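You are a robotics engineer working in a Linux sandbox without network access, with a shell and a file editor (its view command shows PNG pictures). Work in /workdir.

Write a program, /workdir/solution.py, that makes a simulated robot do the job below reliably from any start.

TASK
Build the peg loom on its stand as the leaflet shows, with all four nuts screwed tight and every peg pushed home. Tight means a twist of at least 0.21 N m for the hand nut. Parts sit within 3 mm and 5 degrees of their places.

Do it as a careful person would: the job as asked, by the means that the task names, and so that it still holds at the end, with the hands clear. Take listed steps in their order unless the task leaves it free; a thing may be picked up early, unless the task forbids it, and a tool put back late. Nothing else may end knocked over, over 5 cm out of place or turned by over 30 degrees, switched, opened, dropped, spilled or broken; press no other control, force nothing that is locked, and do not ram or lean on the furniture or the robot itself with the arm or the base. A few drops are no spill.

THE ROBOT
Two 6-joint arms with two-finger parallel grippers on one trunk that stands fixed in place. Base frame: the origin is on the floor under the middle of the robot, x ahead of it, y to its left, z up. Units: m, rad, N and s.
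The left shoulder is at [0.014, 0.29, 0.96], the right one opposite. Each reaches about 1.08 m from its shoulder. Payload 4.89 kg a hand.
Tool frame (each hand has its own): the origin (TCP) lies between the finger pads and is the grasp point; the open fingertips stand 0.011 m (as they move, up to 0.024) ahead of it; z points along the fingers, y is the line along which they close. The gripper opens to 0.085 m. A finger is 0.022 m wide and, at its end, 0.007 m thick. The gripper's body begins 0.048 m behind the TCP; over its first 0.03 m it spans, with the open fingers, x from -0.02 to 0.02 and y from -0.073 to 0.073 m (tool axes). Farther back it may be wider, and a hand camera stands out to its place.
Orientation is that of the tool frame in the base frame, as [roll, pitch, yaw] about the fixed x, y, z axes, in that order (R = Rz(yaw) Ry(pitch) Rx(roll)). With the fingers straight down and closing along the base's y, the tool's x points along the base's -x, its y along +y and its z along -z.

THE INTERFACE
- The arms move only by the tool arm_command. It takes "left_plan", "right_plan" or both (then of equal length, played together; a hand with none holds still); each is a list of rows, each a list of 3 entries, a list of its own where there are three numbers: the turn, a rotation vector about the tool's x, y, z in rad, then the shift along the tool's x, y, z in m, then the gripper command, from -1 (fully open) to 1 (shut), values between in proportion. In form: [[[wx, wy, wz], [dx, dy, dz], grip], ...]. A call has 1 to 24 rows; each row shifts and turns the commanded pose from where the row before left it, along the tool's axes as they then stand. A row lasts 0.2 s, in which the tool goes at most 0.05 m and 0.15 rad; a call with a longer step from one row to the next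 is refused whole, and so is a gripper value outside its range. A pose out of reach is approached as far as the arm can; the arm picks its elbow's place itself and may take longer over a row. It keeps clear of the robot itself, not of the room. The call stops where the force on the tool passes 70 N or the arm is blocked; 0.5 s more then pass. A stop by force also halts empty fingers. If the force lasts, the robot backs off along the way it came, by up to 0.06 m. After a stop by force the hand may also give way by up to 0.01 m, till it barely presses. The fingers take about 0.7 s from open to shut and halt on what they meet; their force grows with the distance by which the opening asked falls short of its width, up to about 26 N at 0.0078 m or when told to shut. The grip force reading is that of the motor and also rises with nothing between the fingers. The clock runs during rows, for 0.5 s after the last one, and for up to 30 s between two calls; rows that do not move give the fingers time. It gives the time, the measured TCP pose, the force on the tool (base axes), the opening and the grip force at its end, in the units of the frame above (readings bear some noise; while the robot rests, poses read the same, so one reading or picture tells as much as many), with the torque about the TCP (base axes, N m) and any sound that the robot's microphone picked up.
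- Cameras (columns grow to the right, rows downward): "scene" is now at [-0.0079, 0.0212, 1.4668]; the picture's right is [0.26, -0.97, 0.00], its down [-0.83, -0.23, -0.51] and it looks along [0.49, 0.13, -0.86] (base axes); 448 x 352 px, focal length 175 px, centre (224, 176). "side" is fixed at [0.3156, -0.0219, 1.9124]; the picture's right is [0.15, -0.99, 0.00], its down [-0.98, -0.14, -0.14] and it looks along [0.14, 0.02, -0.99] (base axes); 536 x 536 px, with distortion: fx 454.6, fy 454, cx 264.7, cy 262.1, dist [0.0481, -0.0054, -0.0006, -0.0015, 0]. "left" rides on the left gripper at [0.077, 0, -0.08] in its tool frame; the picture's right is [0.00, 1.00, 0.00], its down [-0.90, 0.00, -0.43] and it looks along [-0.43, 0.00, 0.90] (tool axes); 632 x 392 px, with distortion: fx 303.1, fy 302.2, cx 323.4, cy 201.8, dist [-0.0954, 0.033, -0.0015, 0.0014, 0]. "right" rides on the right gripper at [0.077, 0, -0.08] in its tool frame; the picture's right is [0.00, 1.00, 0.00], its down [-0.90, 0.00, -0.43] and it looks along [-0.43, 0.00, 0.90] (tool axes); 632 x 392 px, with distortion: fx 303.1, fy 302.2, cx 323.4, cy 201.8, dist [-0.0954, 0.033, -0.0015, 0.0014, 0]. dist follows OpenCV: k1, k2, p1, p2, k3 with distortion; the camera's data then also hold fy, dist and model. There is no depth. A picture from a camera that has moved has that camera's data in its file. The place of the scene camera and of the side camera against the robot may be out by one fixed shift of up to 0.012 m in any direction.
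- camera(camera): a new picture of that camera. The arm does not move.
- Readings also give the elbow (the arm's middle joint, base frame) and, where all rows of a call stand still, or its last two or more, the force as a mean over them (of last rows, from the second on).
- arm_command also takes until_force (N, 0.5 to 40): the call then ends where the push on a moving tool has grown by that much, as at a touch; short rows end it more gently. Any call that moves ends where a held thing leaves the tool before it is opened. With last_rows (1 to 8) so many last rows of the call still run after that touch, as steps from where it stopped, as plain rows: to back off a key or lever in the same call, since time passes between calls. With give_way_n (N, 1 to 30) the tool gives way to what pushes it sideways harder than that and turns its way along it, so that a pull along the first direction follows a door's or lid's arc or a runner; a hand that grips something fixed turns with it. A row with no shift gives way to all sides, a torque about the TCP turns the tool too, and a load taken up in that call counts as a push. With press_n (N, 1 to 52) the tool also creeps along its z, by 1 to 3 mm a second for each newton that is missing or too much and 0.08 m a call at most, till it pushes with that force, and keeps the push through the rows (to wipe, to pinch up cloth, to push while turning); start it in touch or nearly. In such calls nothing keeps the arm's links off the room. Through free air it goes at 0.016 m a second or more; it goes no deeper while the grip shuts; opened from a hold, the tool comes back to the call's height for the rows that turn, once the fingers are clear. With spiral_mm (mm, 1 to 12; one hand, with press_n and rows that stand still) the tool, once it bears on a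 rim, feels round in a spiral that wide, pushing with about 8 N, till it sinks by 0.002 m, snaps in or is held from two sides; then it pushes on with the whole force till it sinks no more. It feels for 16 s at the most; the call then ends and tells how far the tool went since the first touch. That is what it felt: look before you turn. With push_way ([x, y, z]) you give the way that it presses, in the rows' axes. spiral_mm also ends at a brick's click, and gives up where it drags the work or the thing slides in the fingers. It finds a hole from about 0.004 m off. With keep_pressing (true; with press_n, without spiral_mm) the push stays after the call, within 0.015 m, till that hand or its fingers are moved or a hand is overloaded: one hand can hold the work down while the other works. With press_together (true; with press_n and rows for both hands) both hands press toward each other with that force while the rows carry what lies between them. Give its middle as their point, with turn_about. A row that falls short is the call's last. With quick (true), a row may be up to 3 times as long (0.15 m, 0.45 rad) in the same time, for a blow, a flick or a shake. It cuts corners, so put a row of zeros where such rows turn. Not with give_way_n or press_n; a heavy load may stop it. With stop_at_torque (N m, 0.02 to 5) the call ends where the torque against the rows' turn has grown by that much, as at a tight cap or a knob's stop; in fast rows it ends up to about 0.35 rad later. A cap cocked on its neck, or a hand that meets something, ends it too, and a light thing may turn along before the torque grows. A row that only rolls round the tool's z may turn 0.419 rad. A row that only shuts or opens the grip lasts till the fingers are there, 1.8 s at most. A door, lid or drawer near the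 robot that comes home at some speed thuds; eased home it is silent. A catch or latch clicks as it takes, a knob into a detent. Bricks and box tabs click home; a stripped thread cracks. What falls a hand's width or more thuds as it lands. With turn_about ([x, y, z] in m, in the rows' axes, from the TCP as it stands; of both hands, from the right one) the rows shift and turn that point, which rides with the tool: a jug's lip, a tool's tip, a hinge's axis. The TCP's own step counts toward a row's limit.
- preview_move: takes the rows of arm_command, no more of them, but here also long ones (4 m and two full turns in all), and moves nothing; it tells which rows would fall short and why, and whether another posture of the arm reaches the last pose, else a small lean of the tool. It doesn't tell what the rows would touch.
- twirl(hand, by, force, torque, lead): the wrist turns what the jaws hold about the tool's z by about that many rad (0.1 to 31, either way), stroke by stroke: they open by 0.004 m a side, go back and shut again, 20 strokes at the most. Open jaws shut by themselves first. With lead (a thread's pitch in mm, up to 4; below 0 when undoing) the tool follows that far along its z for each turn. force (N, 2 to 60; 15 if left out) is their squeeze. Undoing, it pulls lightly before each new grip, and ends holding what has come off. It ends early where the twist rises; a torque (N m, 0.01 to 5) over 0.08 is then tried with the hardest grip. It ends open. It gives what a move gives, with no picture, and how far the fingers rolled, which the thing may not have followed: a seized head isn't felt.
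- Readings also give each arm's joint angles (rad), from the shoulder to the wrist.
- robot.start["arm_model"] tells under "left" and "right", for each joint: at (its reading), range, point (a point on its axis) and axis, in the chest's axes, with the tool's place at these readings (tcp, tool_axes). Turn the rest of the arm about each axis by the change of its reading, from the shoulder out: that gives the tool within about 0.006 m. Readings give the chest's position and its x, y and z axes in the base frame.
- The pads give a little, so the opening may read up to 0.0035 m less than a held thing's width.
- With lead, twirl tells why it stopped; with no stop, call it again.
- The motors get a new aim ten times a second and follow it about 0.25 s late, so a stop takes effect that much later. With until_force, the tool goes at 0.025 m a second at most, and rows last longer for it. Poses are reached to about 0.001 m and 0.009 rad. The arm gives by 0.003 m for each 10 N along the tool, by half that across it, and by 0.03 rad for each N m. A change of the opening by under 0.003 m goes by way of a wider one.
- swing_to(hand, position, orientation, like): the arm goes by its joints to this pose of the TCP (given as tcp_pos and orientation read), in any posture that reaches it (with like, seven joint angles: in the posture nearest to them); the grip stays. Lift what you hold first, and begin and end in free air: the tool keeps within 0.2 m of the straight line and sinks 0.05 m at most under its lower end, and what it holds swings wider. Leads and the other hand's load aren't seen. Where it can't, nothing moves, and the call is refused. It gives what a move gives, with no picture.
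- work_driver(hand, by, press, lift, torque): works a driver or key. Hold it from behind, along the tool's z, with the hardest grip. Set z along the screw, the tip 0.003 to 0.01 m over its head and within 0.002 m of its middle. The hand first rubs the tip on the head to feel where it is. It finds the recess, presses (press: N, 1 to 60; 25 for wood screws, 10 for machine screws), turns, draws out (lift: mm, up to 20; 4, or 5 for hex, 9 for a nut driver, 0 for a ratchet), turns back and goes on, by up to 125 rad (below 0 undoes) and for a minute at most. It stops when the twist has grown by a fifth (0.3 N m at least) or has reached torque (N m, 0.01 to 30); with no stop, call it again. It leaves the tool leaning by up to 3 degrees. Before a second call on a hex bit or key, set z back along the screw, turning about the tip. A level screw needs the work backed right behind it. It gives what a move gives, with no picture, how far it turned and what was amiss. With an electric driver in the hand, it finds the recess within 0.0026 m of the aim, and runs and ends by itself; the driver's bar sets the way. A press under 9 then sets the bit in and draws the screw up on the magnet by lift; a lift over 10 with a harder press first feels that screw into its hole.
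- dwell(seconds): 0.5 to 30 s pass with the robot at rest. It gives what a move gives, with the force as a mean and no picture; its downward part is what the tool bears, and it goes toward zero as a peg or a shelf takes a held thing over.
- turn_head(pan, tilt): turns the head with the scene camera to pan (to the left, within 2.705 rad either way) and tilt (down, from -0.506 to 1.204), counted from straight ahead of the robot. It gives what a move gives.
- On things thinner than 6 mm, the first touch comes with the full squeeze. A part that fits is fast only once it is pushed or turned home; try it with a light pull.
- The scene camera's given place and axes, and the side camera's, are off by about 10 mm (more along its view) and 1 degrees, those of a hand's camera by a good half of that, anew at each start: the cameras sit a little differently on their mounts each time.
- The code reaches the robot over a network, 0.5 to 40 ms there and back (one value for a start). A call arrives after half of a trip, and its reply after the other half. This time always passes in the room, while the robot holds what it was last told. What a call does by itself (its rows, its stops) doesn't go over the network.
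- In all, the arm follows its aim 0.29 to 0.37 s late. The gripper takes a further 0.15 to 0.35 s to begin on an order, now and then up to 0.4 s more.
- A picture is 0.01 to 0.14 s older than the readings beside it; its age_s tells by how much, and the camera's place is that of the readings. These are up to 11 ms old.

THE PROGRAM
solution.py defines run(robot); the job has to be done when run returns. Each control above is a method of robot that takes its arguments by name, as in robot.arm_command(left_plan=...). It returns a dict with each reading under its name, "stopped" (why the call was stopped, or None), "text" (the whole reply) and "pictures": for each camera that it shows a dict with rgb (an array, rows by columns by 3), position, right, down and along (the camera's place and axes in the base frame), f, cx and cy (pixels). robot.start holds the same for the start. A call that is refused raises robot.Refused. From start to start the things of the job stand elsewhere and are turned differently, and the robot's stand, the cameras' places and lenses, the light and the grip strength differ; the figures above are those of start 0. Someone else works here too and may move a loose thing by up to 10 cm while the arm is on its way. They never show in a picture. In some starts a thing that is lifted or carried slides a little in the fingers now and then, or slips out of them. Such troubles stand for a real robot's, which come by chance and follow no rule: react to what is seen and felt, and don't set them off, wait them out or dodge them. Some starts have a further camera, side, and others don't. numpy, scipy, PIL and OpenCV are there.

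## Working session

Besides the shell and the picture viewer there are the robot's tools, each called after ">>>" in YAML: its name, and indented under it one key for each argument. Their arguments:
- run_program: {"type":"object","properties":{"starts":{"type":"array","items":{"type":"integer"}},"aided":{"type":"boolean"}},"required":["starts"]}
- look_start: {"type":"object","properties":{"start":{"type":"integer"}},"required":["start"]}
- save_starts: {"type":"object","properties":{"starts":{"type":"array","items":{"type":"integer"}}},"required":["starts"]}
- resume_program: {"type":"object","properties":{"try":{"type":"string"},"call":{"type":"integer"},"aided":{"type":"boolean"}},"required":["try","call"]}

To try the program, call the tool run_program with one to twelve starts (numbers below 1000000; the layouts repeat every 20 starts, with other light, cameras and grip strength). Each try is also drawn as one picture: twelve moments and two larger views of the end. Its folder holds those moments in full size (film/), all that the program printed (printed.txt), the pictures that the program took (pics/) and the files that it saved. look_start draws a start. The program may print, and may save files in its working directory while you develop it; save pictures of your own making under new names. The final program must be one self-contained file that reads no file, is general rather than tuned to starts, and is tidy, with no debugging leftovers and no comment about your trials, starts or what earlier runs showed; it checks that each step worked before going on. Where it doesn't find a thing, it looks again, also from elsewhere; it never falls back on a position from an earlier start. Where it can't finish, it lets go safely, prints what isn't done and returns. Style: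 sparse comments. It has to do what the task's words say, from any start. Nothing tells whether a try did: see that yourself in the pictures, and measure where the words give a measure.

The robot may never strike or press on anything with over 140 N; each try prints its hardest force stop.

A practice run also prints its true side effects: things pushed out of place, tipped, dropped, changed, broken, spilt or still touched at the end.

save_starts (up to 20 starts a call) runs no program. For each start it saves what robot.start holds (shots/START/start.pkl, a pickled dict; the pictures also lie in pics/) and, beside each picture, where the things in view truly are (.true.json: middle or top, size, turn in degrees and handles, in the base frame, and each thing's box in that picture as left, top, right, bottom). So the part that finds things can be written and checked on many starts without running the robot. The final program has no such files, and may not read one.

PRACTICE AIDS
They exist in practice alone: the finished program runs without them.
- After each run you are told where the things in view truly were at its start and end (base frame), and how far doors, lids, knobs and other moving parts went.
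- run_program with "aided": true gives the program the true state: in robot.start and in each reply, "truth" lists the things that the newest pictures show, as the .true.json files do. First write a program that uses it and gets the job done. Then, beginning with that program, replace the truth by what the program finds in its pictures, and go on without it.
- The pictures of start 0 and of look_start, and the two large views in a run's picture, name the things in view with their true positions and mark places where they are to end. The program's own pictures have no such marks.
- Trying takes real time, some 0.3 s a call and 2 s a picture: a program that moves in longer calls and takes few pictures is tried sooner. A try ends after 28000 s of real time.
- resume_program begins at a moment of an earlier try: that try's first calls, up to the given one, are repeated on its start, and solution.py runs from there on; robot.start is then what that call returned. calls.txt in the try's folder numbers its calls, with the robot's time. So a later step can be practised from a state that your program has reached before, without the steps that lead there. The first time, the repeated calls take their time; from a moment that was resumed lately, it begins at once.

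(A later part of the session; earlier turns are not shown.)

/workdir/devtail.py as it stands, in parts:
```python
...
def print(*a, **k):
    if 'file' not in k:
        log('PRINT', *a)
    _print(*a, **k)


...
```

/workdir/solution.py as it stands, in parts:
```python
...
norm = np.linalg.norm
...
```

View /workdir/v/e1.png

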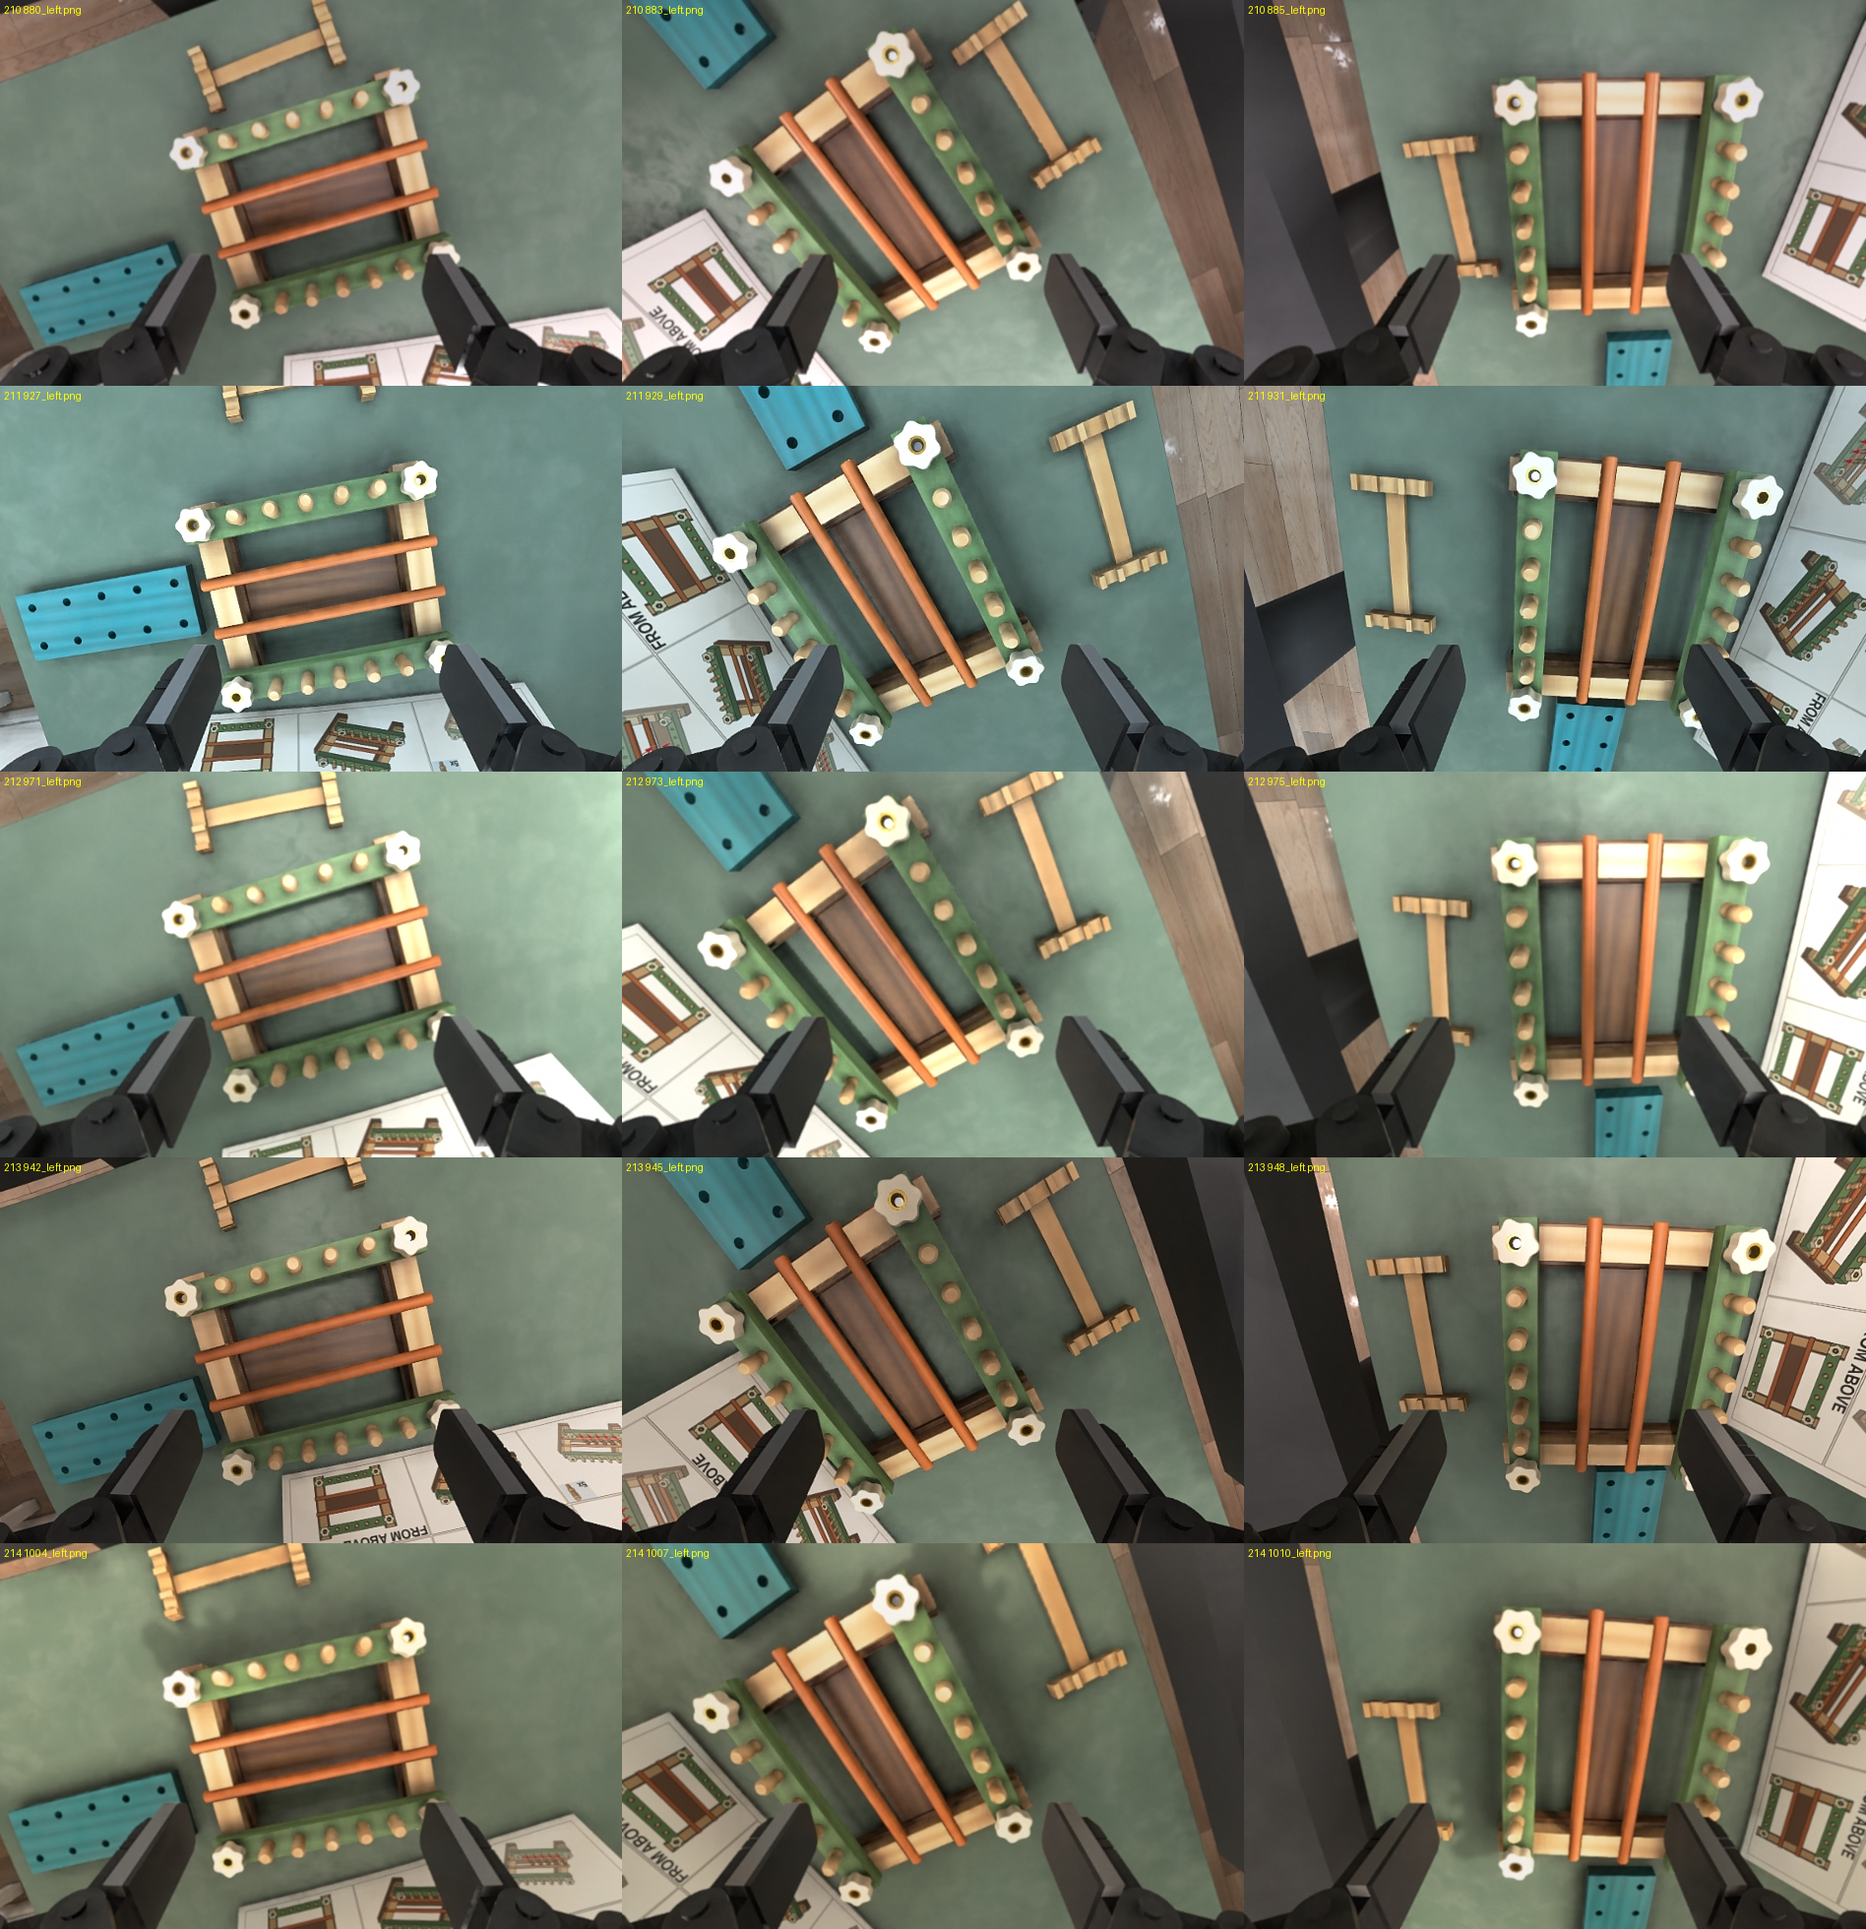

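View /workdir/v/e2.png

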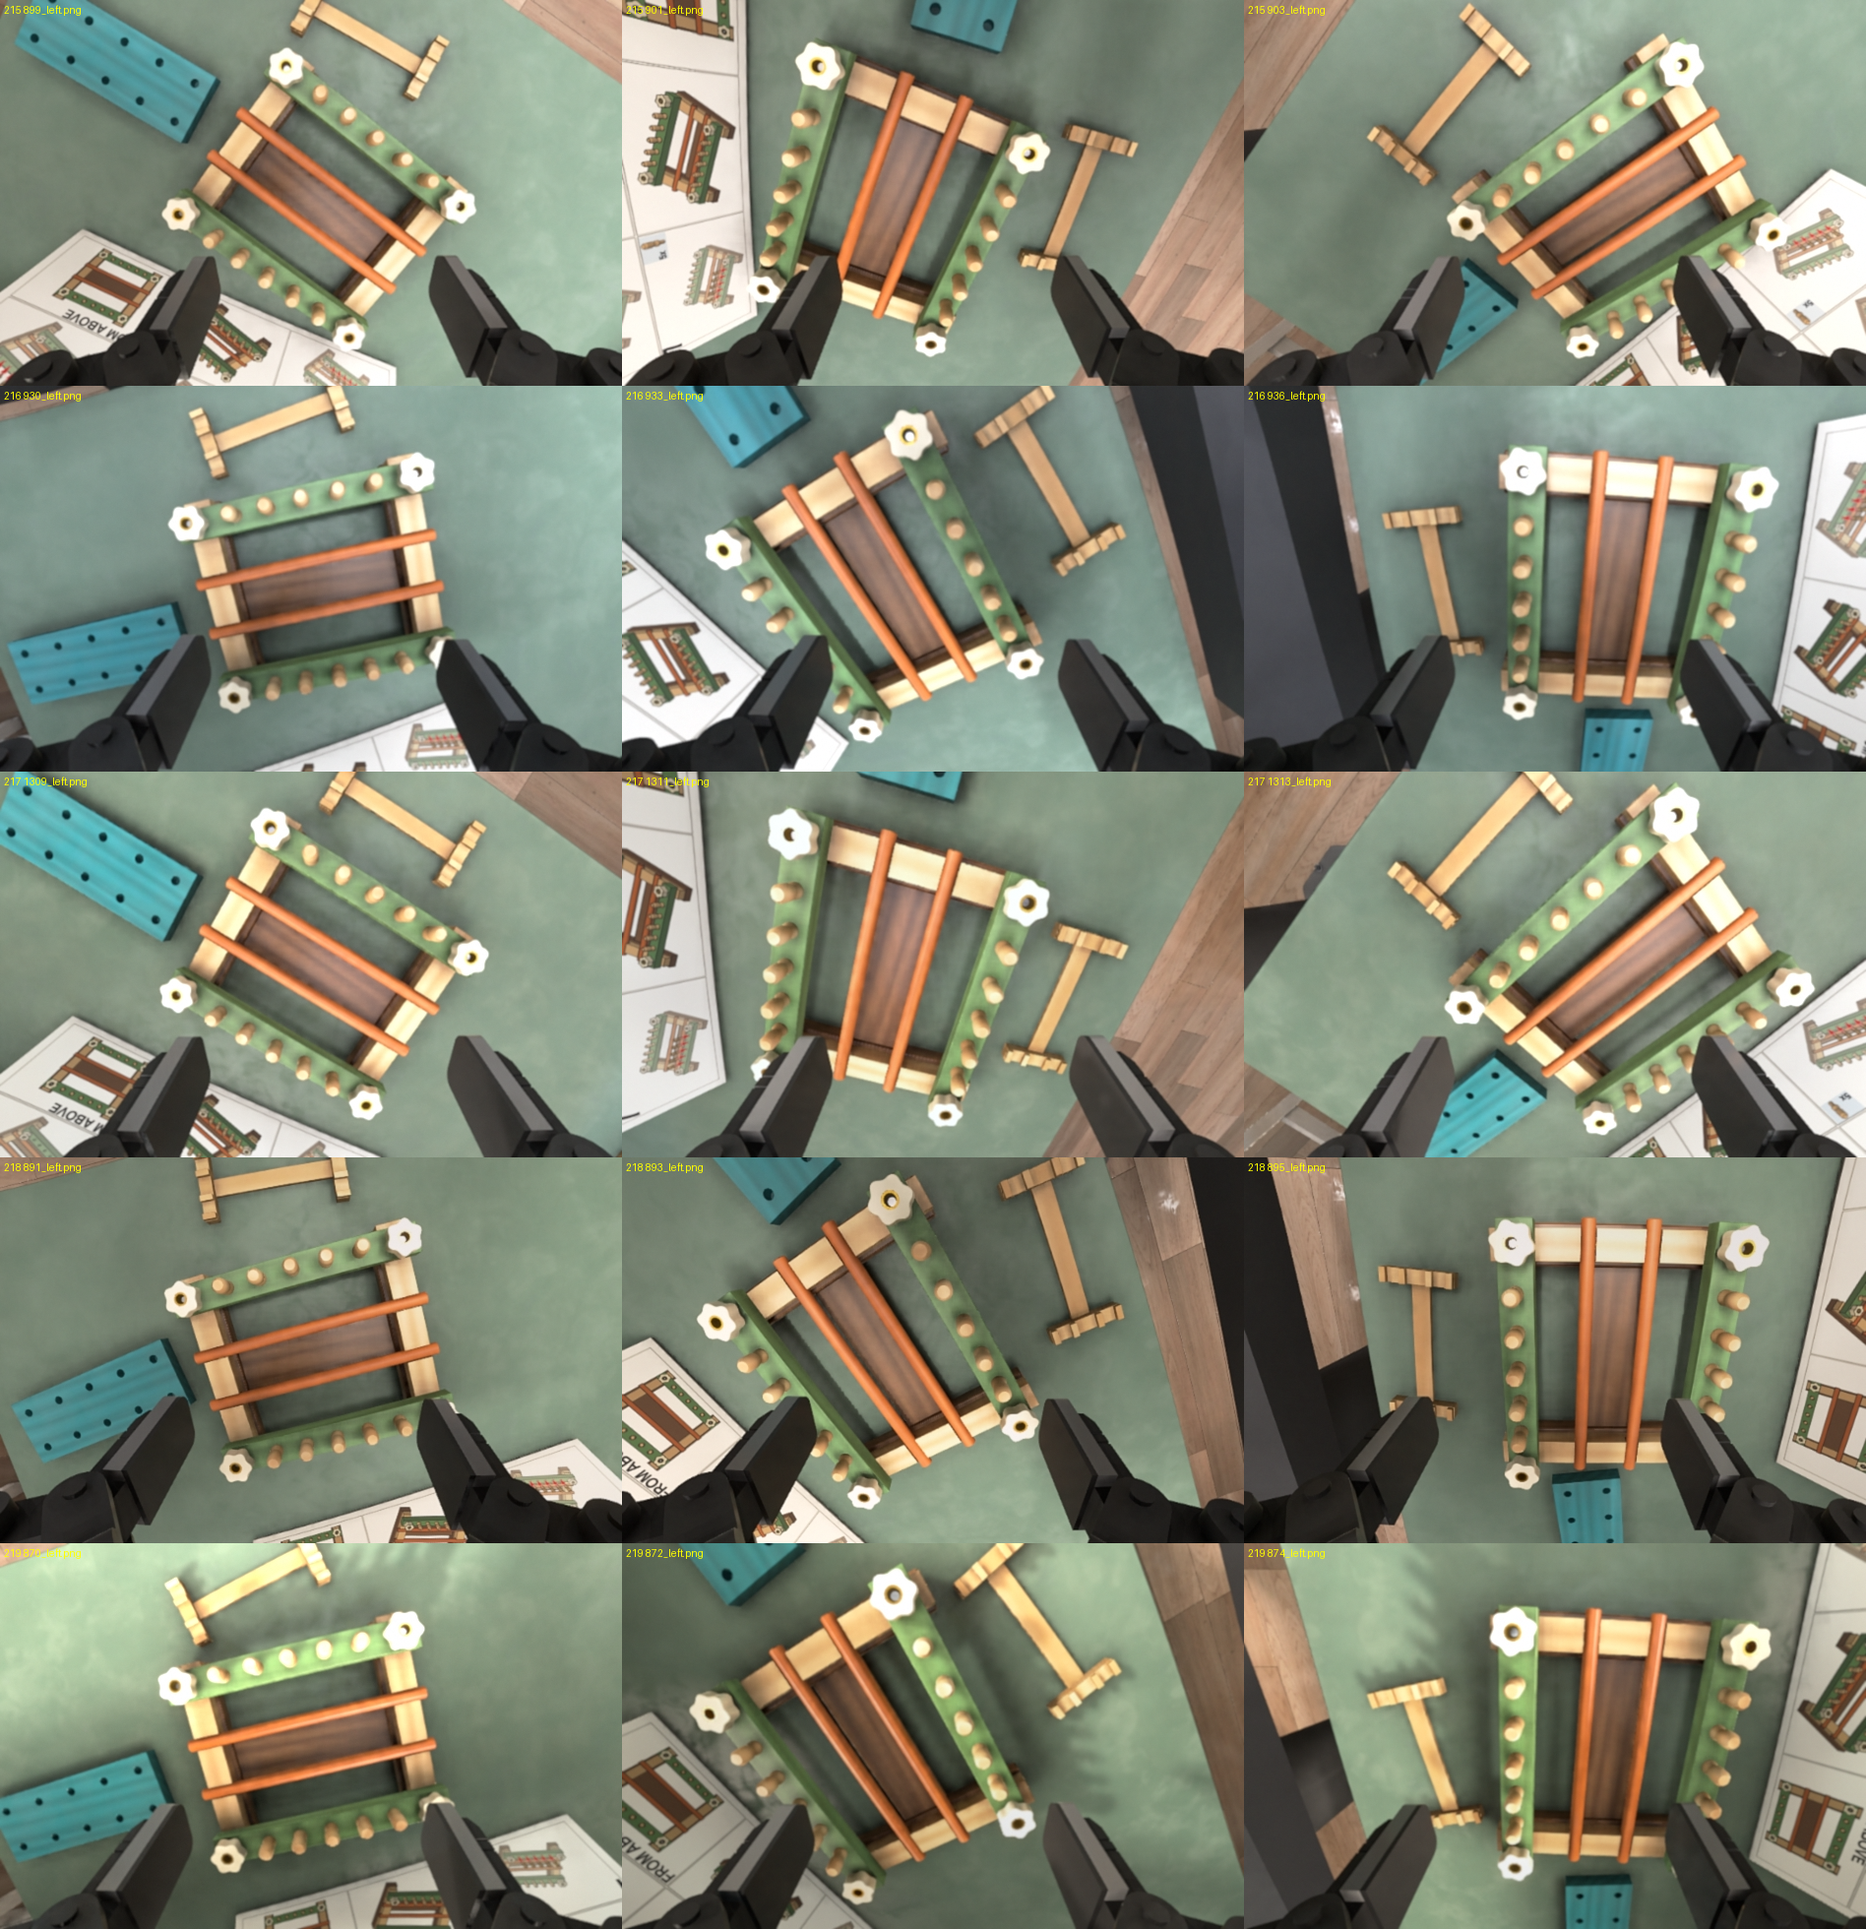

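```bash
cd /workdir; grep -n "^class \|^def \|    def " solution.py | sed -n 1,400p | awk -F: '{printf "%s:%s  ", $1, $2}' | sed 's/ \+def /_/g; s/([^)]*)//g' | cut -c1-5000; echo; sed -n 1,70p solution.py
```

```text
17:class Trouble  21:def turn  25:def rotvec  29:def wrap  33:def heading  37:def swing  43:def pose)  49:def inverse  53:def apply  57:def shifted  61:def backed  65:def spun  69:def tool  74:def ramp  78:def gaps  86:def lowest  90:class Solid  93:___init__  96:_show  100:_moved  107:def grid  111:def circle  116:def box  121:def lathe  127:def span  131:class Shape  134:___init__,))  150:def make_stand  158:def make_beam, blind=)  175:def make_nut  185:def make_peg  192:def make_rod  197:def make_stud  202:def make_block  209:def make_leaflet  222:def hand_boxes  234:class Thing  235:___init__  239:_axis  243:_upright  247:_inverted  251:_p  255:_cloud  293:def table_tone  303:class View  306:___init__  318:_blank_fingers  324:_balance  346:_mask  350:_by_bore  356:_paint  363:_cover  370:_seams  378:_remount  383:_project  387:_shows  390:_onto  397:_sample  406:def nudged  410:def outline  425:class Edges  428:___init__  454:_match  479:_offsets  482:_misfit  486:class Fit  489:___init__  509:_weakest  517:def best_fit  532:class Map  535:___init__, floor=0.0)  542:_layers  545:_most  548:_mean  552:def template  567:def candidates  588:def calibrate  600:_unpack  605:_misfit  619:def find  638:def colour_volume  657:def best_line  678:def peg_votes  692:def best_peg  715:def find_astray  745:def overlap  750:class Arm  751:___init__  769:_read  780:_holding  783:_look  786:_distance  789:_chain  799:_guess  807:_solve  823:_reaches  836:_line  846:_twist_to  850:_rows  854:_still  857:_play  869:_follow  882:_steady  887:_step  890:_settle  901:_advance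  909:_press  917:_relax  925:_roll  930:_set_opening  933:_grip  938:def arm_room  950:class Bench  953:___init__  973:_find_leaflets  982:_discord  988:_things  991:_others  994:_cloud  997:_missing  1000:_calibrate  1008:_chart  1027:_measure_loom  1042:_place_stand  1047:_locate_loom  1059:_update  1090:_plausible  1098:_open_to_parts  1107:_find_astray  1112:_fills  1117:_in_the_way  1120:_track  1125:_count_built  1130:_due  1134:_floor  1142:_traps  1146:_threaded  1152:_escapes  1168:_spots  1186:class Builder  1187:___init__  1196:_use  1201:_route  1211:_room  1227:_travel  1233:_ranked  1251:_overview  1261:_survey  1279:_prepare  1310:_look_at  1314:_spot_astray  1326:_search  1347:_pinches  1356:_grasps  1375:_overturns  1385:_rolled  1389:_alike  1393:_places  1396:_by_reach  1399:_plan  1409:_inspect  1421:_pinch  1435:_take  1459:_lift  1466:_release  1472:_set_down  1489:_put_aside  1499:_relay  1512:_unfold  1521:_overturn  1534:_tell_top  1542:_rough_grasps  1559:_extract  1583:_slide  1612:_uncover  1622:_unblock  1637:_slide_back  1642:_rescue  1655:_check_hold  1665:_guided  1679:_aim  1698:_lower  1707:_swivel  1719:_insert  1740:_start_nut  1753:_wrist_range  1763:_regrip  1772:_snug  1782:_tighten  1812:_confirm  1823:_fetch  1843:_install  1872:_free_hand  1883:_persist  1901:_audit  1916:_build  1929:_withdraw  1938:_work  1950:def run  

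"""Builds the peg loom: rails, bars, nuts, lease rods, then the pegs of the far and of the near bar."""
import functools
import itertools
import re

import cv2
import numpy as np
from scipy import ndimage
from scipy.optimize import least_squares
from scipy.spatial import ConvexHull, cKDTree
from scipy.spatial.transform import Rotation

X, Y, Z = np.eye(3)
norm = np.linalg.norm


class Trouble(Exception):
    """A step did not work and may be tried again."""


def turn(v):
    return cv2.Rodrigues(np.asarray(v, float))[0]


def rotvec(R):
    return Rotation.from_matrix(R).as_rotvec()


def wrap(a, period=2 * np.pi):
    return (a + period / 2) % period - period / 2


def heading(v):
    return np.arctan2(v[1], v[0])


def swing(a, b):
    """The rotation vector of the least turn from direction a to b."""
    axis = np.cross(a, b)
    return axis / max(norm(axis), 1e-12) * np.arctan2(norm(axis), a @ b)


def pose(p, R=np.eye(3)):
    T = np.eye(4)
    T[:3, :3], T[:3, 3] = R, p
    return T


def inverse(T):
    return pose(-T[:3, :3].T @ T[:3, 3], T[:3, :3].T)


def apply(T, points):
    return np.asarray(points, float) @ T[:3, :3].T + T[:3, 3]


def shifted(T, d):
    return pose(T[:3, 3] + d, T[:3, :3])


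def backed(T, distance):
    return shifted(T, -distance * T[:3, 2])


def spun(T, angle):
    return pose(T[:3, 3], turn(angle * Z) @ T[:3, :3])


def tool(yaw, pitch=0.0):
    """Fingers down, the camera behind the direction yaw; a positive pitch makes it look down more steeply."""
```

```bash
cd /workdir; n=$(grep -n "^class Build" solution.py | cut -d: -f1); echo $n; sed -n '1560,1951p' solution.py
```

```text
1186
        """Gets hold of a part that lies awkwardly and takes it to the open table; False if the fingers can not get at it."""
        arm, grasp, width, opening = next(self.rough_grasps(part), (None,) * 4)
        if arm is None:
            return False
        self.use(arm)
        arm.set_opening(opening)
        self.travel(backed(grasp, 0.08))
        self.pinch(part, grasp, width, 0.008)
        if not part.shape.half.min() < arm.width < width + 0.008:
            raise Trouble(f'the fingers missed the {part.shape.name}')
        hold = inverse(arm.T) @ part.T
        arm.load, arm.hold, arm.grip_width = part, pose(hold[:3, 3] * (1, 0, 1), hold[:3, :3]), 0.0
        start = arm.T
        clear = arm.step(backed(start, 0.04 if part.shape.long else 0.08), 0.01, until_force=6)
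        if clear:
            self.lift()
        if not clear or self.free[2] - arm.force[2] > 2.5:
            arm.load = None
            arm.step(start, 0.01)
            raise Trouble(f'the {part.shape.name} hangs on something')
        self.put_aside()
        return True

    def slide(self, ways):
        """Takes the loom by a bar and slides it over the table through the places of one of the ways; False if none will do."""
        bench, handles = self.bench, []
        for bar in (thing for thing in bench.built if thing.shape is BAR):
            options, width = self.grasps(bar, False)
            handles += [(bar, arm, T) for arm in self.by_reach(bar.p) for T in itertools.islice(self.ranked(arm, options, width + 0.014, bar, 0.08), 1)]
        tree = cKDTree(np.r_[bench.cloud(), bench.clutter])
        for way, (bar, arm, grasp) in itertools.product(ways, handles):
            poses = [grasp] + [shifted(grasp, place - bench.stand.p) for place in way]
            if all(arm_room(arm, T, tree, bench) > 0 for T in poses) and arm.reaches(*poses, backed(poses[-1], 0.08)):
                break
        else:
            return False
        self.take(bar, arm, inverse(bar.T) @ grasp, width, 0.014)
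        arm.load, offset = None, bench.stand.p - arm.p
        try:
            for place in way:
                back = bool(bench.trail) and place is bench.trail[-1]
                bench.trail += [] if back else [bench.stand.p]
                arrived = arm.step(pose(place - offset, arm.R), until_force=30)
                bench.place_stand(shifted(bench.stand.T, (arm.p + offset - bench.stand.p) * (1, 1, 0)))
                if not arrived:
                    raise Trouble('the loom does not slide')
                del bench.trail[len(bench.trail) - back:]
        finally:
            arm.relax(self.free)
            self.release()
        return True

    def uncover(self, part):
        """Slides the loom away from a part; False if there is no room for that."""
        bench = self.bench
        trapped, start = bench.traps(part), bench.stand.p
        if norm(part.p - start) > 0.2 or part.cloud[:, 2].min() > bench.table + 0.012 or not self.slide(bench.escapes(part)):
            return False
        self.place = part.p + trapped * (bench.trail[-1] - start)
        self.failures += 1
        return True

    def unblock(self, part):
        """Takes out the rod that is next to a part; False if there is none to take."""
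        bench = self.bench
        for rod in sorted((thing for thing in bench.built if thing.shape is ROD), key=lambda thing: norm(thing.p - part.p)):
            way = cKDTree(rod.cloud).query(part.p)[0] < 0.04 and self.plan(rod, self.alike(ROD, rod.T))
            if way:
                self.take(rod, *way)
                bench.built.remove(rod)
                bench.loose.append(rod)
                self.lift()
                self.put_aside()
                self.place = part.p
                return True
        return False

    def slide_back(self):
        if not self.slide([self.bench.trail[::-1]]):
            raise Trouble('the loom can not be slid back')
        self.bench.update(self.look_at(self.bench.stand.p, 2), self.bench.stand.p, 0.2)

    def rescue(self, part):
        """Brings a part that lies awkwardly into the open and looks how it came to rest."""
        self.place, part.astray, bench = part.p, True, self.bench
        means = (self.uncover, self.extract) if bench.traps(part) != (self.failures % 4 == 3) else (self.extract, self.uncover)
        used = next((step for step in (*means, self.unblock) if step(part)), None)
        if used is None:
            raise Trouble(f'the fingers can not get at the {part.shape.name}')
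        self.search(part.shape)
        for freed in bench.loose:
            freed.astray |= used == self.uncover and freed.shape is part.shape and norm(freed.p - self.place) < 0.03

    # Assembling

    def check_hold(self, view):
        """Takes a slide of the part between the pads into account; that of a smooth rod does not show."""
        arm = self.arm
        freedoms = np.array([[*Z, 0, 0, 0], [*arm.R[:, 0], 0, 0, 0], [0, 0, 0, *arm.R[:, 1]]])[:3 if arm.load.shape in STUD_SPAN else 1]
        fits = [best_fit(Thing(arm.load.shape, shifted(arm.load.T, -drop * Z)), [view], [], freedoms, 0.003) for drop in (0, 0.004, 0.008)]
        fit = max(fits, key=lambda f: f.score + 0.05 * (f is fits[0]))
        slid = fit.quality > 0.13 and fit.marks > 0.45 and fit.p[2] < arm.load.p[2] - 0.002
        if arm.load.shape is not ROD and (fit.good or slid):
            arm.load.T, arm.hold = fit.T, inverse(arm.T) @ pose(fit.p, fit.T[:3, :3] if arm.load.shape.long else arm.load.T[:3, :3])

    def guided(self, shape, target, view):
        """Corrects a target by the very studs or holes that the part is to meet."""
        bench = self.bench
        if shape is NUT:
            guide = Thing(STUD, pose([*target[:2, 3], bench.table]))
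            fit = Fit(guide, [view], [self.arm.load], FLAT[:2], 0.003)
        elif shape in (BAR, PEG):
            guide = bench.stand if shape is BAR else min((t for t in bench.built if t.shape is BAR), key=lambda t: norm(t.p - target[:3, 3]))
            fit = Fit(guide, [view], bench.others(guide, bench.stand), FLAT, 0.002)
        else:
            return target
        closer = fit.T @ inverse(guide.T) @ target
        return closer if fit.quality > 0.45 and norm(closer[:3, 3] - target[:3, 3]) < (0.002 if shape is BAR else 0.005) else target

    def aim(self, seat):
        """Measures the loom and the held part from above; gives the hand pose that seats the part."""
        arm, bench, part = self.arm, self.bench, self.arm.load
        options = self.places(self.alike(part.shape, bench.stand.T @ seat), arm.hold)
        if part.shape is NUT:
            options = [(abs(arm.guess(T)[5] + 2.4), T) for _, T in options]
        goal = next(self.ranked(arm, options, arm.width + 0.012, part, 0.06), None)
        if goal is None:
            raise Trouble(f'the place of the {part.shape.name} is out of reach')
        seat = inverse(bench.stand.T) @ goal @ arm.hold
        hover = shifted(goal, (ENTRY[part.shape] + 0.045) * Z)
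        aside = shifted(hover, bench.stand.T[:3, :3] @ (seat[:3, 3] * (0, -1, 0)) if part.shape is RAIL else 0.03 * goal[:3, 0])
        self.travel(aside if part.shape.long and arm.solve(aside) is not None else hover)
        view = arm.look()
        self.check_hold(view)
        if not bench.measure_loom([view]):
            raise Trouble('the stand is not where it was')
        return self.guided(part.shape, bench.stand.T @ seat, view) @ inverse(arm.hold)

    def lower(self, goal):
        """Brings the held part down towards its seat until it bears on something; gives the seat's height."""
        arm, part = self.arm, self.arm.load
        self.travel(shifted(goal, (ENTRY[part.shape] + 0.012) * Z))
        arm.settle(shifted(goal, (ENTRY[part.shape] + 0.003) * Z), 0.00045)
        self.free = arm.force
        arm.press(PUSH[part.shape])
        return (goal @ arm.hold)[2, 3]

    def swivel(self, canted):
        """Where only one hole of a beam has found its stud, swings the other end about that stud until it drops too."""
        arm, part = self.arm, self.arm.load
        low = 1 if np.cross(Z, part.axis) @ arm.torque > 0 else -1
        for end, way in itertools.product((low, -low), (1, 1, 1, -1, -1, -1, -1, -1, -1, 1, 1, 1)):
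            pivot, before = apply(arm.hold, end * STUD_SPAN[part.shape] * X) * (1, 1, 0), part.p[2]
            arm.roll(way * WRIST_STEP, press_n=6, turn_about=pivot.tolist())
            if part.p[2] < before - 0.002:
                arm.press(PUSH[part.shape])
            if not canted():
                return

    def insert(self, seat):
        """Pushes the held part onto its studs or into its notches or hole; gives its seat, or None if it stays above."""
        arm, part = self.arm, self.arm.load
        level, force = self.lower(self.aim(seat)), PUSH[part.shape]
        depth = lambda: level + ENTRY[part.shape] - part.p[2]
        canted = lambda: part.shape in STUD_SPAN and 0.002 < depth() < 0.016
        if part.p[2] - level > HOME[part.shape]:
            self.check_hold(arm.look())
        if depth() < 0.003:
            arm.press(force, 4, spiral_mm=3)
        if canted():
            self.swivel(canted)
        arm.press(1.6 * force, 5)
        home, caught = part.p[2] - level < HOME[part.shape], canted()
        arm.relax(self.free)
        if caught:
            # Pulled up by its middle, a beam that is canted on a stud would take the stand along.
            arm.load, part.astray, self.place = None, True, part.p
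            raise Trouble(f'the {part.shape.name} is canted on a stud')
        return seat if home else None

    def start_nut(self, seat):
        """Gives the held nut its first turn on a stud; gives where it then sits, or None if it has not caught."""
        arm, nut = self.arm, self.arm.load
        goal = self.aim(seat)
        level = self.lower(goal)
        start, caught = arm.q[5], max(level + HOME[NUT], nut.p[2] - 0.0005)
        arm.roll(self.wrist_range(nut)[1] - start, press_n=PUSH[NUT])
        if nut.p[2] > caught:
            arm.roll(start - arm.q[5])
            return None
        arm.relax(self.free)
        return shifted(seat, (THREAD - PITCH * (arm.q[5] - start) / (2 * np.pi)) * Z)

    def wrist_range(self, nut):
        """The wrist angles between which the hand can turn about the vertical where it is."""
        arm = self.arm
        cloud, hand = self.bench.cloud(nut), hand_boxes(arm.width + 0.012)
        ends = [arm.q[5], arm.q[5]]
        for i, step in enumerate((-0.1, 0.1)):
            while abs(ends[i] + step) < 2.85 and gaps(spun(arm.T, arm.q[5] - ends[i] - step), hand, cloud).min() > 0.003:
                ends[i] += step
        return ends

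    def regrip(self, goal, wrist):
        """Opens the fingers, turns them back by whole facets of the nut towards that wrist angle and shuts them again."""
        arm = self.arm
        arm.relax(self.free)
        arm.grip(arm.grip_width + 0.012)
        arm.roll(-FACET * int((arm.q[5] - wrist) / FACET))
        arm.settle(pose(goal, turn(swing(arm.R[:, 2], -Z)) @ arm.R), 0.0007, 3)
        arm.grip(0)

    def snug(self, end):
        """Turns a nut on in small steps until it is tight or the twist has long stopped growing; gives the twist it bore."""
        arm, twists, borne = self.arm, [0.0] * 2, []
        while len(borne) < 26 and arm.q[5] < end and max(borne, default=0) < TWIST_AIM and max(borne[:-9], default=0) < 0.17:
            # Pressing on the nut keeps the stand from turning along.
            arm.roll(6 * WRIST_STEP, press_n=min(7 + self.failures, 10))
            twists.append(arm.torque[2])
            borne.append(np.mean(twists[-3:]))
        return max(borne, default=0)

    def tighten(self, nut):
        """Runs a nut down its stud stroke by stroke and turns it tight."""
        way = self.plan(nut, self.alike(NUT, nut.T))
        if way is None:
            raise Trouble('the nut is out of reach')
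        self.take(nut, *way)
        arm, (low, high) = self.arm, self.wrist_range(nut)
        arm.load, seated = None, arm.p - (nut.seat[2, 3] - NUT_SEAT) * Z
        left, twist = 2 * np.pi * (nut.seat[2, 3] - NUT_SEAT) / PITCH - 0.8, 0.0
        for _ in range(20):
            if high - arm.q[5] < (0.3 if left > 0.1 else 1.4):
                self.regrip(seated + (nut.seat[2, 3] - NUT_SEAT) * Z, low)
            start = arm.q[5]
            if left > 0.1:
                free = arm.roll(min(left, high - start), lead=PITCH, stop_at_torque=0.15)
                left = (left - (arm.q[5] - start)) * free
            else:
                twist, left = self.snug(high), 3.0
            nut.seat = shifted(nut.seat, -min(PITCH * (arm.q[5] - start) / (2 * np.pi), nut.seat[2, 3] - NUT_SEAT) * Z)
            if twist > 0.15 or norm((arm.p - seated)[:2]) > 0.005:
                break
        arm.relax(self.free)
        self.release()
        if twist < TWIST_LEAST:
            raise Trouble('the nut does not get tight')
        nut.seat = pose([*nut.seat[:2, 3], NUT_SEAT])
        self.confirm(nut, nut.seat)
        self.tight += 1
        return True

    def confirm(self, part, seat):
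        """Looks whether the part just let go of sits in its place."""
        bench = self.bench
        level = turn(swing(part.axis, part.axis * (1, 1, 0)) if part.shape is ROD else swing(part.T[:3, 2] * np.sign(part.T[2, 2]), Z))
        part.T = pose([*part.p[:2], bench.table + seat[2, 3]], level @ part.T[:3, :3])
        fit, view = self.inspect(part, backed(self.arm.T, -0.045))
        bench.measure_loom([view], 0.008)
        part.T = fit.T
        if not fit.good or not bench.fills(part, seat):
            raise Trouble(f'the {part.shape.name} is not in its place')

    def fetch(self, shape, target):
        """Takes a part that can go straight to the target, or else gets one ready and gives None."""
        parts = sorted((t for t in self.bench.loose if t.shape is shape), key=lambda t: (not t.upright, norm(t.p - target[:3, 3])))
        if not parts:
            raise Trouble(f'no loose {shape.name} is in sight')
        targets = {True: self.alike(shape, target), False: []}
        for part in parts:
            if shape is BAR and not (part.upright or part.inverted):
                self.tell_top(part)
            way = self.plan(part, targets[part.upright])
            if way and part.upright:
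                self.take(part, *way)
                return part
            if way:
                self.overturn(part, way)
                return None
        if not any(self.relay(part, targets[part.upright]) for part in parts):
            self.rescue(parts[0])
        return None

    def install(self, shape, seat):
        """Brings a part to its seat; False if something else had to be seen to first."""
        bench = self.bench
        for part in bench.loose:
            if part.shape is shape and bench.fills(part, seat):
                bench.count_built(part, pose([*seat[:2, 3], max(part.p[2] - bench.table, seat[2, 3]) if shape is NUT else seat[2, 3]], seat[:3, :3]))
                return True
            if bench.in_the_way(part):
                self.rescue(part)
                return False
        if bench.trail:
            self.slide_back()
            return False
        part = self.fetch(shape, bench.stand.T @ seat)
        if part is None:
            return False
        for _ in range(2):
            self.lift()
            reached = self.start_nut(seat) if shape is NUT else self.insert(seat)
            if reached is not None:
                break
        else:
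            raise Trouble(f'the {shape.name} does not go in')
        self.place = part.p
        self.release()
        self.confirm(part, reached)
        bench.count_built(part, reached)
        return True

    def free_hand(self):
        arm = self.arm
        if arm.holding:
            self.lift()
            self.put_aside()
        else:
            if arm.load and arm.load in self.bench.loose:
                self.bench.loose.remove(arm.load)
                self.place = arm.p
            self.release()

    def persist(self, shape, action, *arguments):
        """Repeats an action until it has worked; after trouble the hand is freed and the table is looked over."""
        self.failures, troubled = 0, False
        for _ in range(24):
            try:
                if troubled:
                    self.free_hand()
                    self.search(shape)
                    troubled = False
                if action(*arguments):
                    return
            except self.faults as trouble:
                print('trying again:', trouble)
                self.failures, troubled = self.failures + 1, True
            if self.failures > 10:
                break
        raise Trouble(f'gave up on a {shape.name}')

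    def audit(self):
        """Looks over the whole loom; a rod or peg that has left its place becomes due again."""
        bench = self.bench
        doubtful = [part for part in bench.built if part.shape in (ROD, PEG)]
        for vantages in (VANTAGES, VANTAGES[3:]):
            views = self.look_at(bench.stand.p, 3, vantages)
            if not views or not bench.measure_loom(views):
                raise Trouble('the loom is not where it was')
            fits = [Fit(part, views, bench.others(part, bench.stand), UPRIGHT, 0.003) for part in doubtful]
            doubtful = [part for part, fit in zip(doubtful, fits) if not fit.good or norm(fit.p - part.p) > 0.0028]
            if not doubtful:
                break
        bench.built, self.place = [part for part in bench.built if part not in doubtful], bench.stand.p
        return True

    def build(self):
        self.prepare()
        self.place = self.bench.stand.p
        for _ in range(3):
            while self.bench.due():
                shape, seat = self.bench.due()[0]
                self.persist(shape, self.install, shape, seat)
                if shape is NUT:
                    self.persist(shape, self.tighten, self.bench.built[-1])
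            self.persist(PEG, self.audit)
            if not self.bench.due():
                break

    def withdraw(self):
        """Puts down what the hand may still hold and takes it away from the work."""
        steps = (self.free_hand, self.release) + (self.slide_back,) * bool(self.bench and self.bench.trail)
        for step in steps + (lambda: self.travel(self.arm.park),):
            try:
                step()
            except self.faults as trouble:
                print('while withdrawing:', trouble)

    def work(self):
        try:
            self.build()
        except Exception as trouble:
            print('stopped:', trouble)
        self.withdraw()
        due = [shape for shape, _ in (self.bench.due() if self.bench else STEPS)]
        undone = [f'{due.count(shape)} x {shape.name} not in place' for shape in KIT if shape in due]
        undone += [f'{KIT[NUT] - self.tight} x nut not tight'] * (self.tight < KIT[NUT])
        print('not done: ' + ', '.join(undone) if undone else 'the loom is built')


def run(robot):
    Builder(robot).work()
```

```bash
cd /workdir; grep -n "^TWIST_AIM\|TWIST_LEAST =\|TWIST_AIM," solution.py; cat > tol.py <<'E'
import numpy as np,sys
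def check(s,stand,rails,bars,rods):
    a=np.radians(stand[2]); R=np.array([[np.cos(a),np.sin(a)],[-np.sin(a),np.cos(a)]]); out=[];ang=[]
    for parts,seat,turn in ((rails,(.1,0),90),(bars,(0,.082),0),(rods,(0,.026),0)):
        for p in parts:
            q=R@(np.array(p[:2])-stand[:2]); out.append(min(np.linalg.norm(q-k*np.array(seat)) for k in (1,-1))*1000)
            ang.append(abs((p[2]-stand[2]-turn+90)%180-90))
    print(s,np.round(out,1),'max deg',max(ang))
if __name__=='__main__':
    check(210,(.471,.136,-91),[(.471,.236,-1),(.469,.036,-1)],[(.553,.135,-91),(.389,.137,-90)],[(.444,.137,-91),(.496,.136,-91)])
    check(211,(.567,.245,-89),[(.564,.345,1),(.569,.145,2)],[(.649,.247,-89),(.485,.243,-89)],[(.541,.244,-88),(.593,.247,-88)])
    check(212,(.489,.112,-91),[(.49,.213,179),(.486,.013,-1)],[(.57,.111,89),(.406,.115,89)],[(.462,.113,-91),(.514,.113,-91)])
    check(213,(.43,.192,-92),[(.433,.292,178),(.427,.093,178)],[(.512,.19,-92),(.348,.195,-92)],[(.404,.193,-92),(.456,.19,-92)])
    check(214,(.445,.212,-92),[(.45,.312,-2),(.441,.112,-2)],[(.527,.208,-92),(.363,.215,-92)],[(.419,.214,-93),(.471,.21,-93)])
    check(215,(.737,.06,-142),[(.816,.122,-52),(.659,-.002,-52)],[(.788,-.005,-142),(.686,.124,-142)],[(.72,.08,-142),(.753,.04,-142)])
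    check(216,(.435,.217,-91),[(.437,.317,179),(.432,.117,-1)],[(.517,.215,-91),(.354,.219,-91)],[(.409,.217,-91),(.461,.215,-91)])
    check(217,(.704,.087,-136),[(.775,.157,-46),(.632,.017,-46)],[(.762,.029,-136),(.647,.146,-135)],[(.686,.106,-136),(.722,.069,-136)])
    check(218,(.483,.221,-88),[(.478,.321,3),(.487,.122,3)],[(.565,.226,92),(.4,.218,-88)],[(.456,.22,-88),(.508,.223,-87)])
    check(219,(.513,.129,-94),[(.52,.229,-3),(.506,.03,-4)],[(.595,.124,-94),(.431,.135,-94)],[(.487,.131,-94),(.539,.127,-94)])
E
python tol.py
```

```text
266:TWIST_AIM, TWIST_LEAST = 0.3, 0.24
210 [1.7 0.3 0.4 0.4 1.1 1.1] max deg 1
211 [1.3 0.3 0.6 0.6 0.5 1.5] max deg 1
212 [1.3 1.6 1.1 1.9 1.1 1.8] max deg 0
213 [0.5 1.1 0.9 0.1 0.1 1.1] max deg 0
214 [1.5 0.5 1.1 0.1 1.1 1.1] max deg 1
215 [0.5 0.9 0.6 0.8 1.1 0.5] max deg 0
216 [0.3 1.3 0.6 1.1 0.5 1.5] max deg 0
217 [1.1 0.5 1.4 0.  0.3 0.7] max deg 1
218 [1.5 1.1 2.1 1.1 1.  1.5] max deg 1
219 [0.2 0.8 0.7 0.3 0.2 0.2] max deg 1
```

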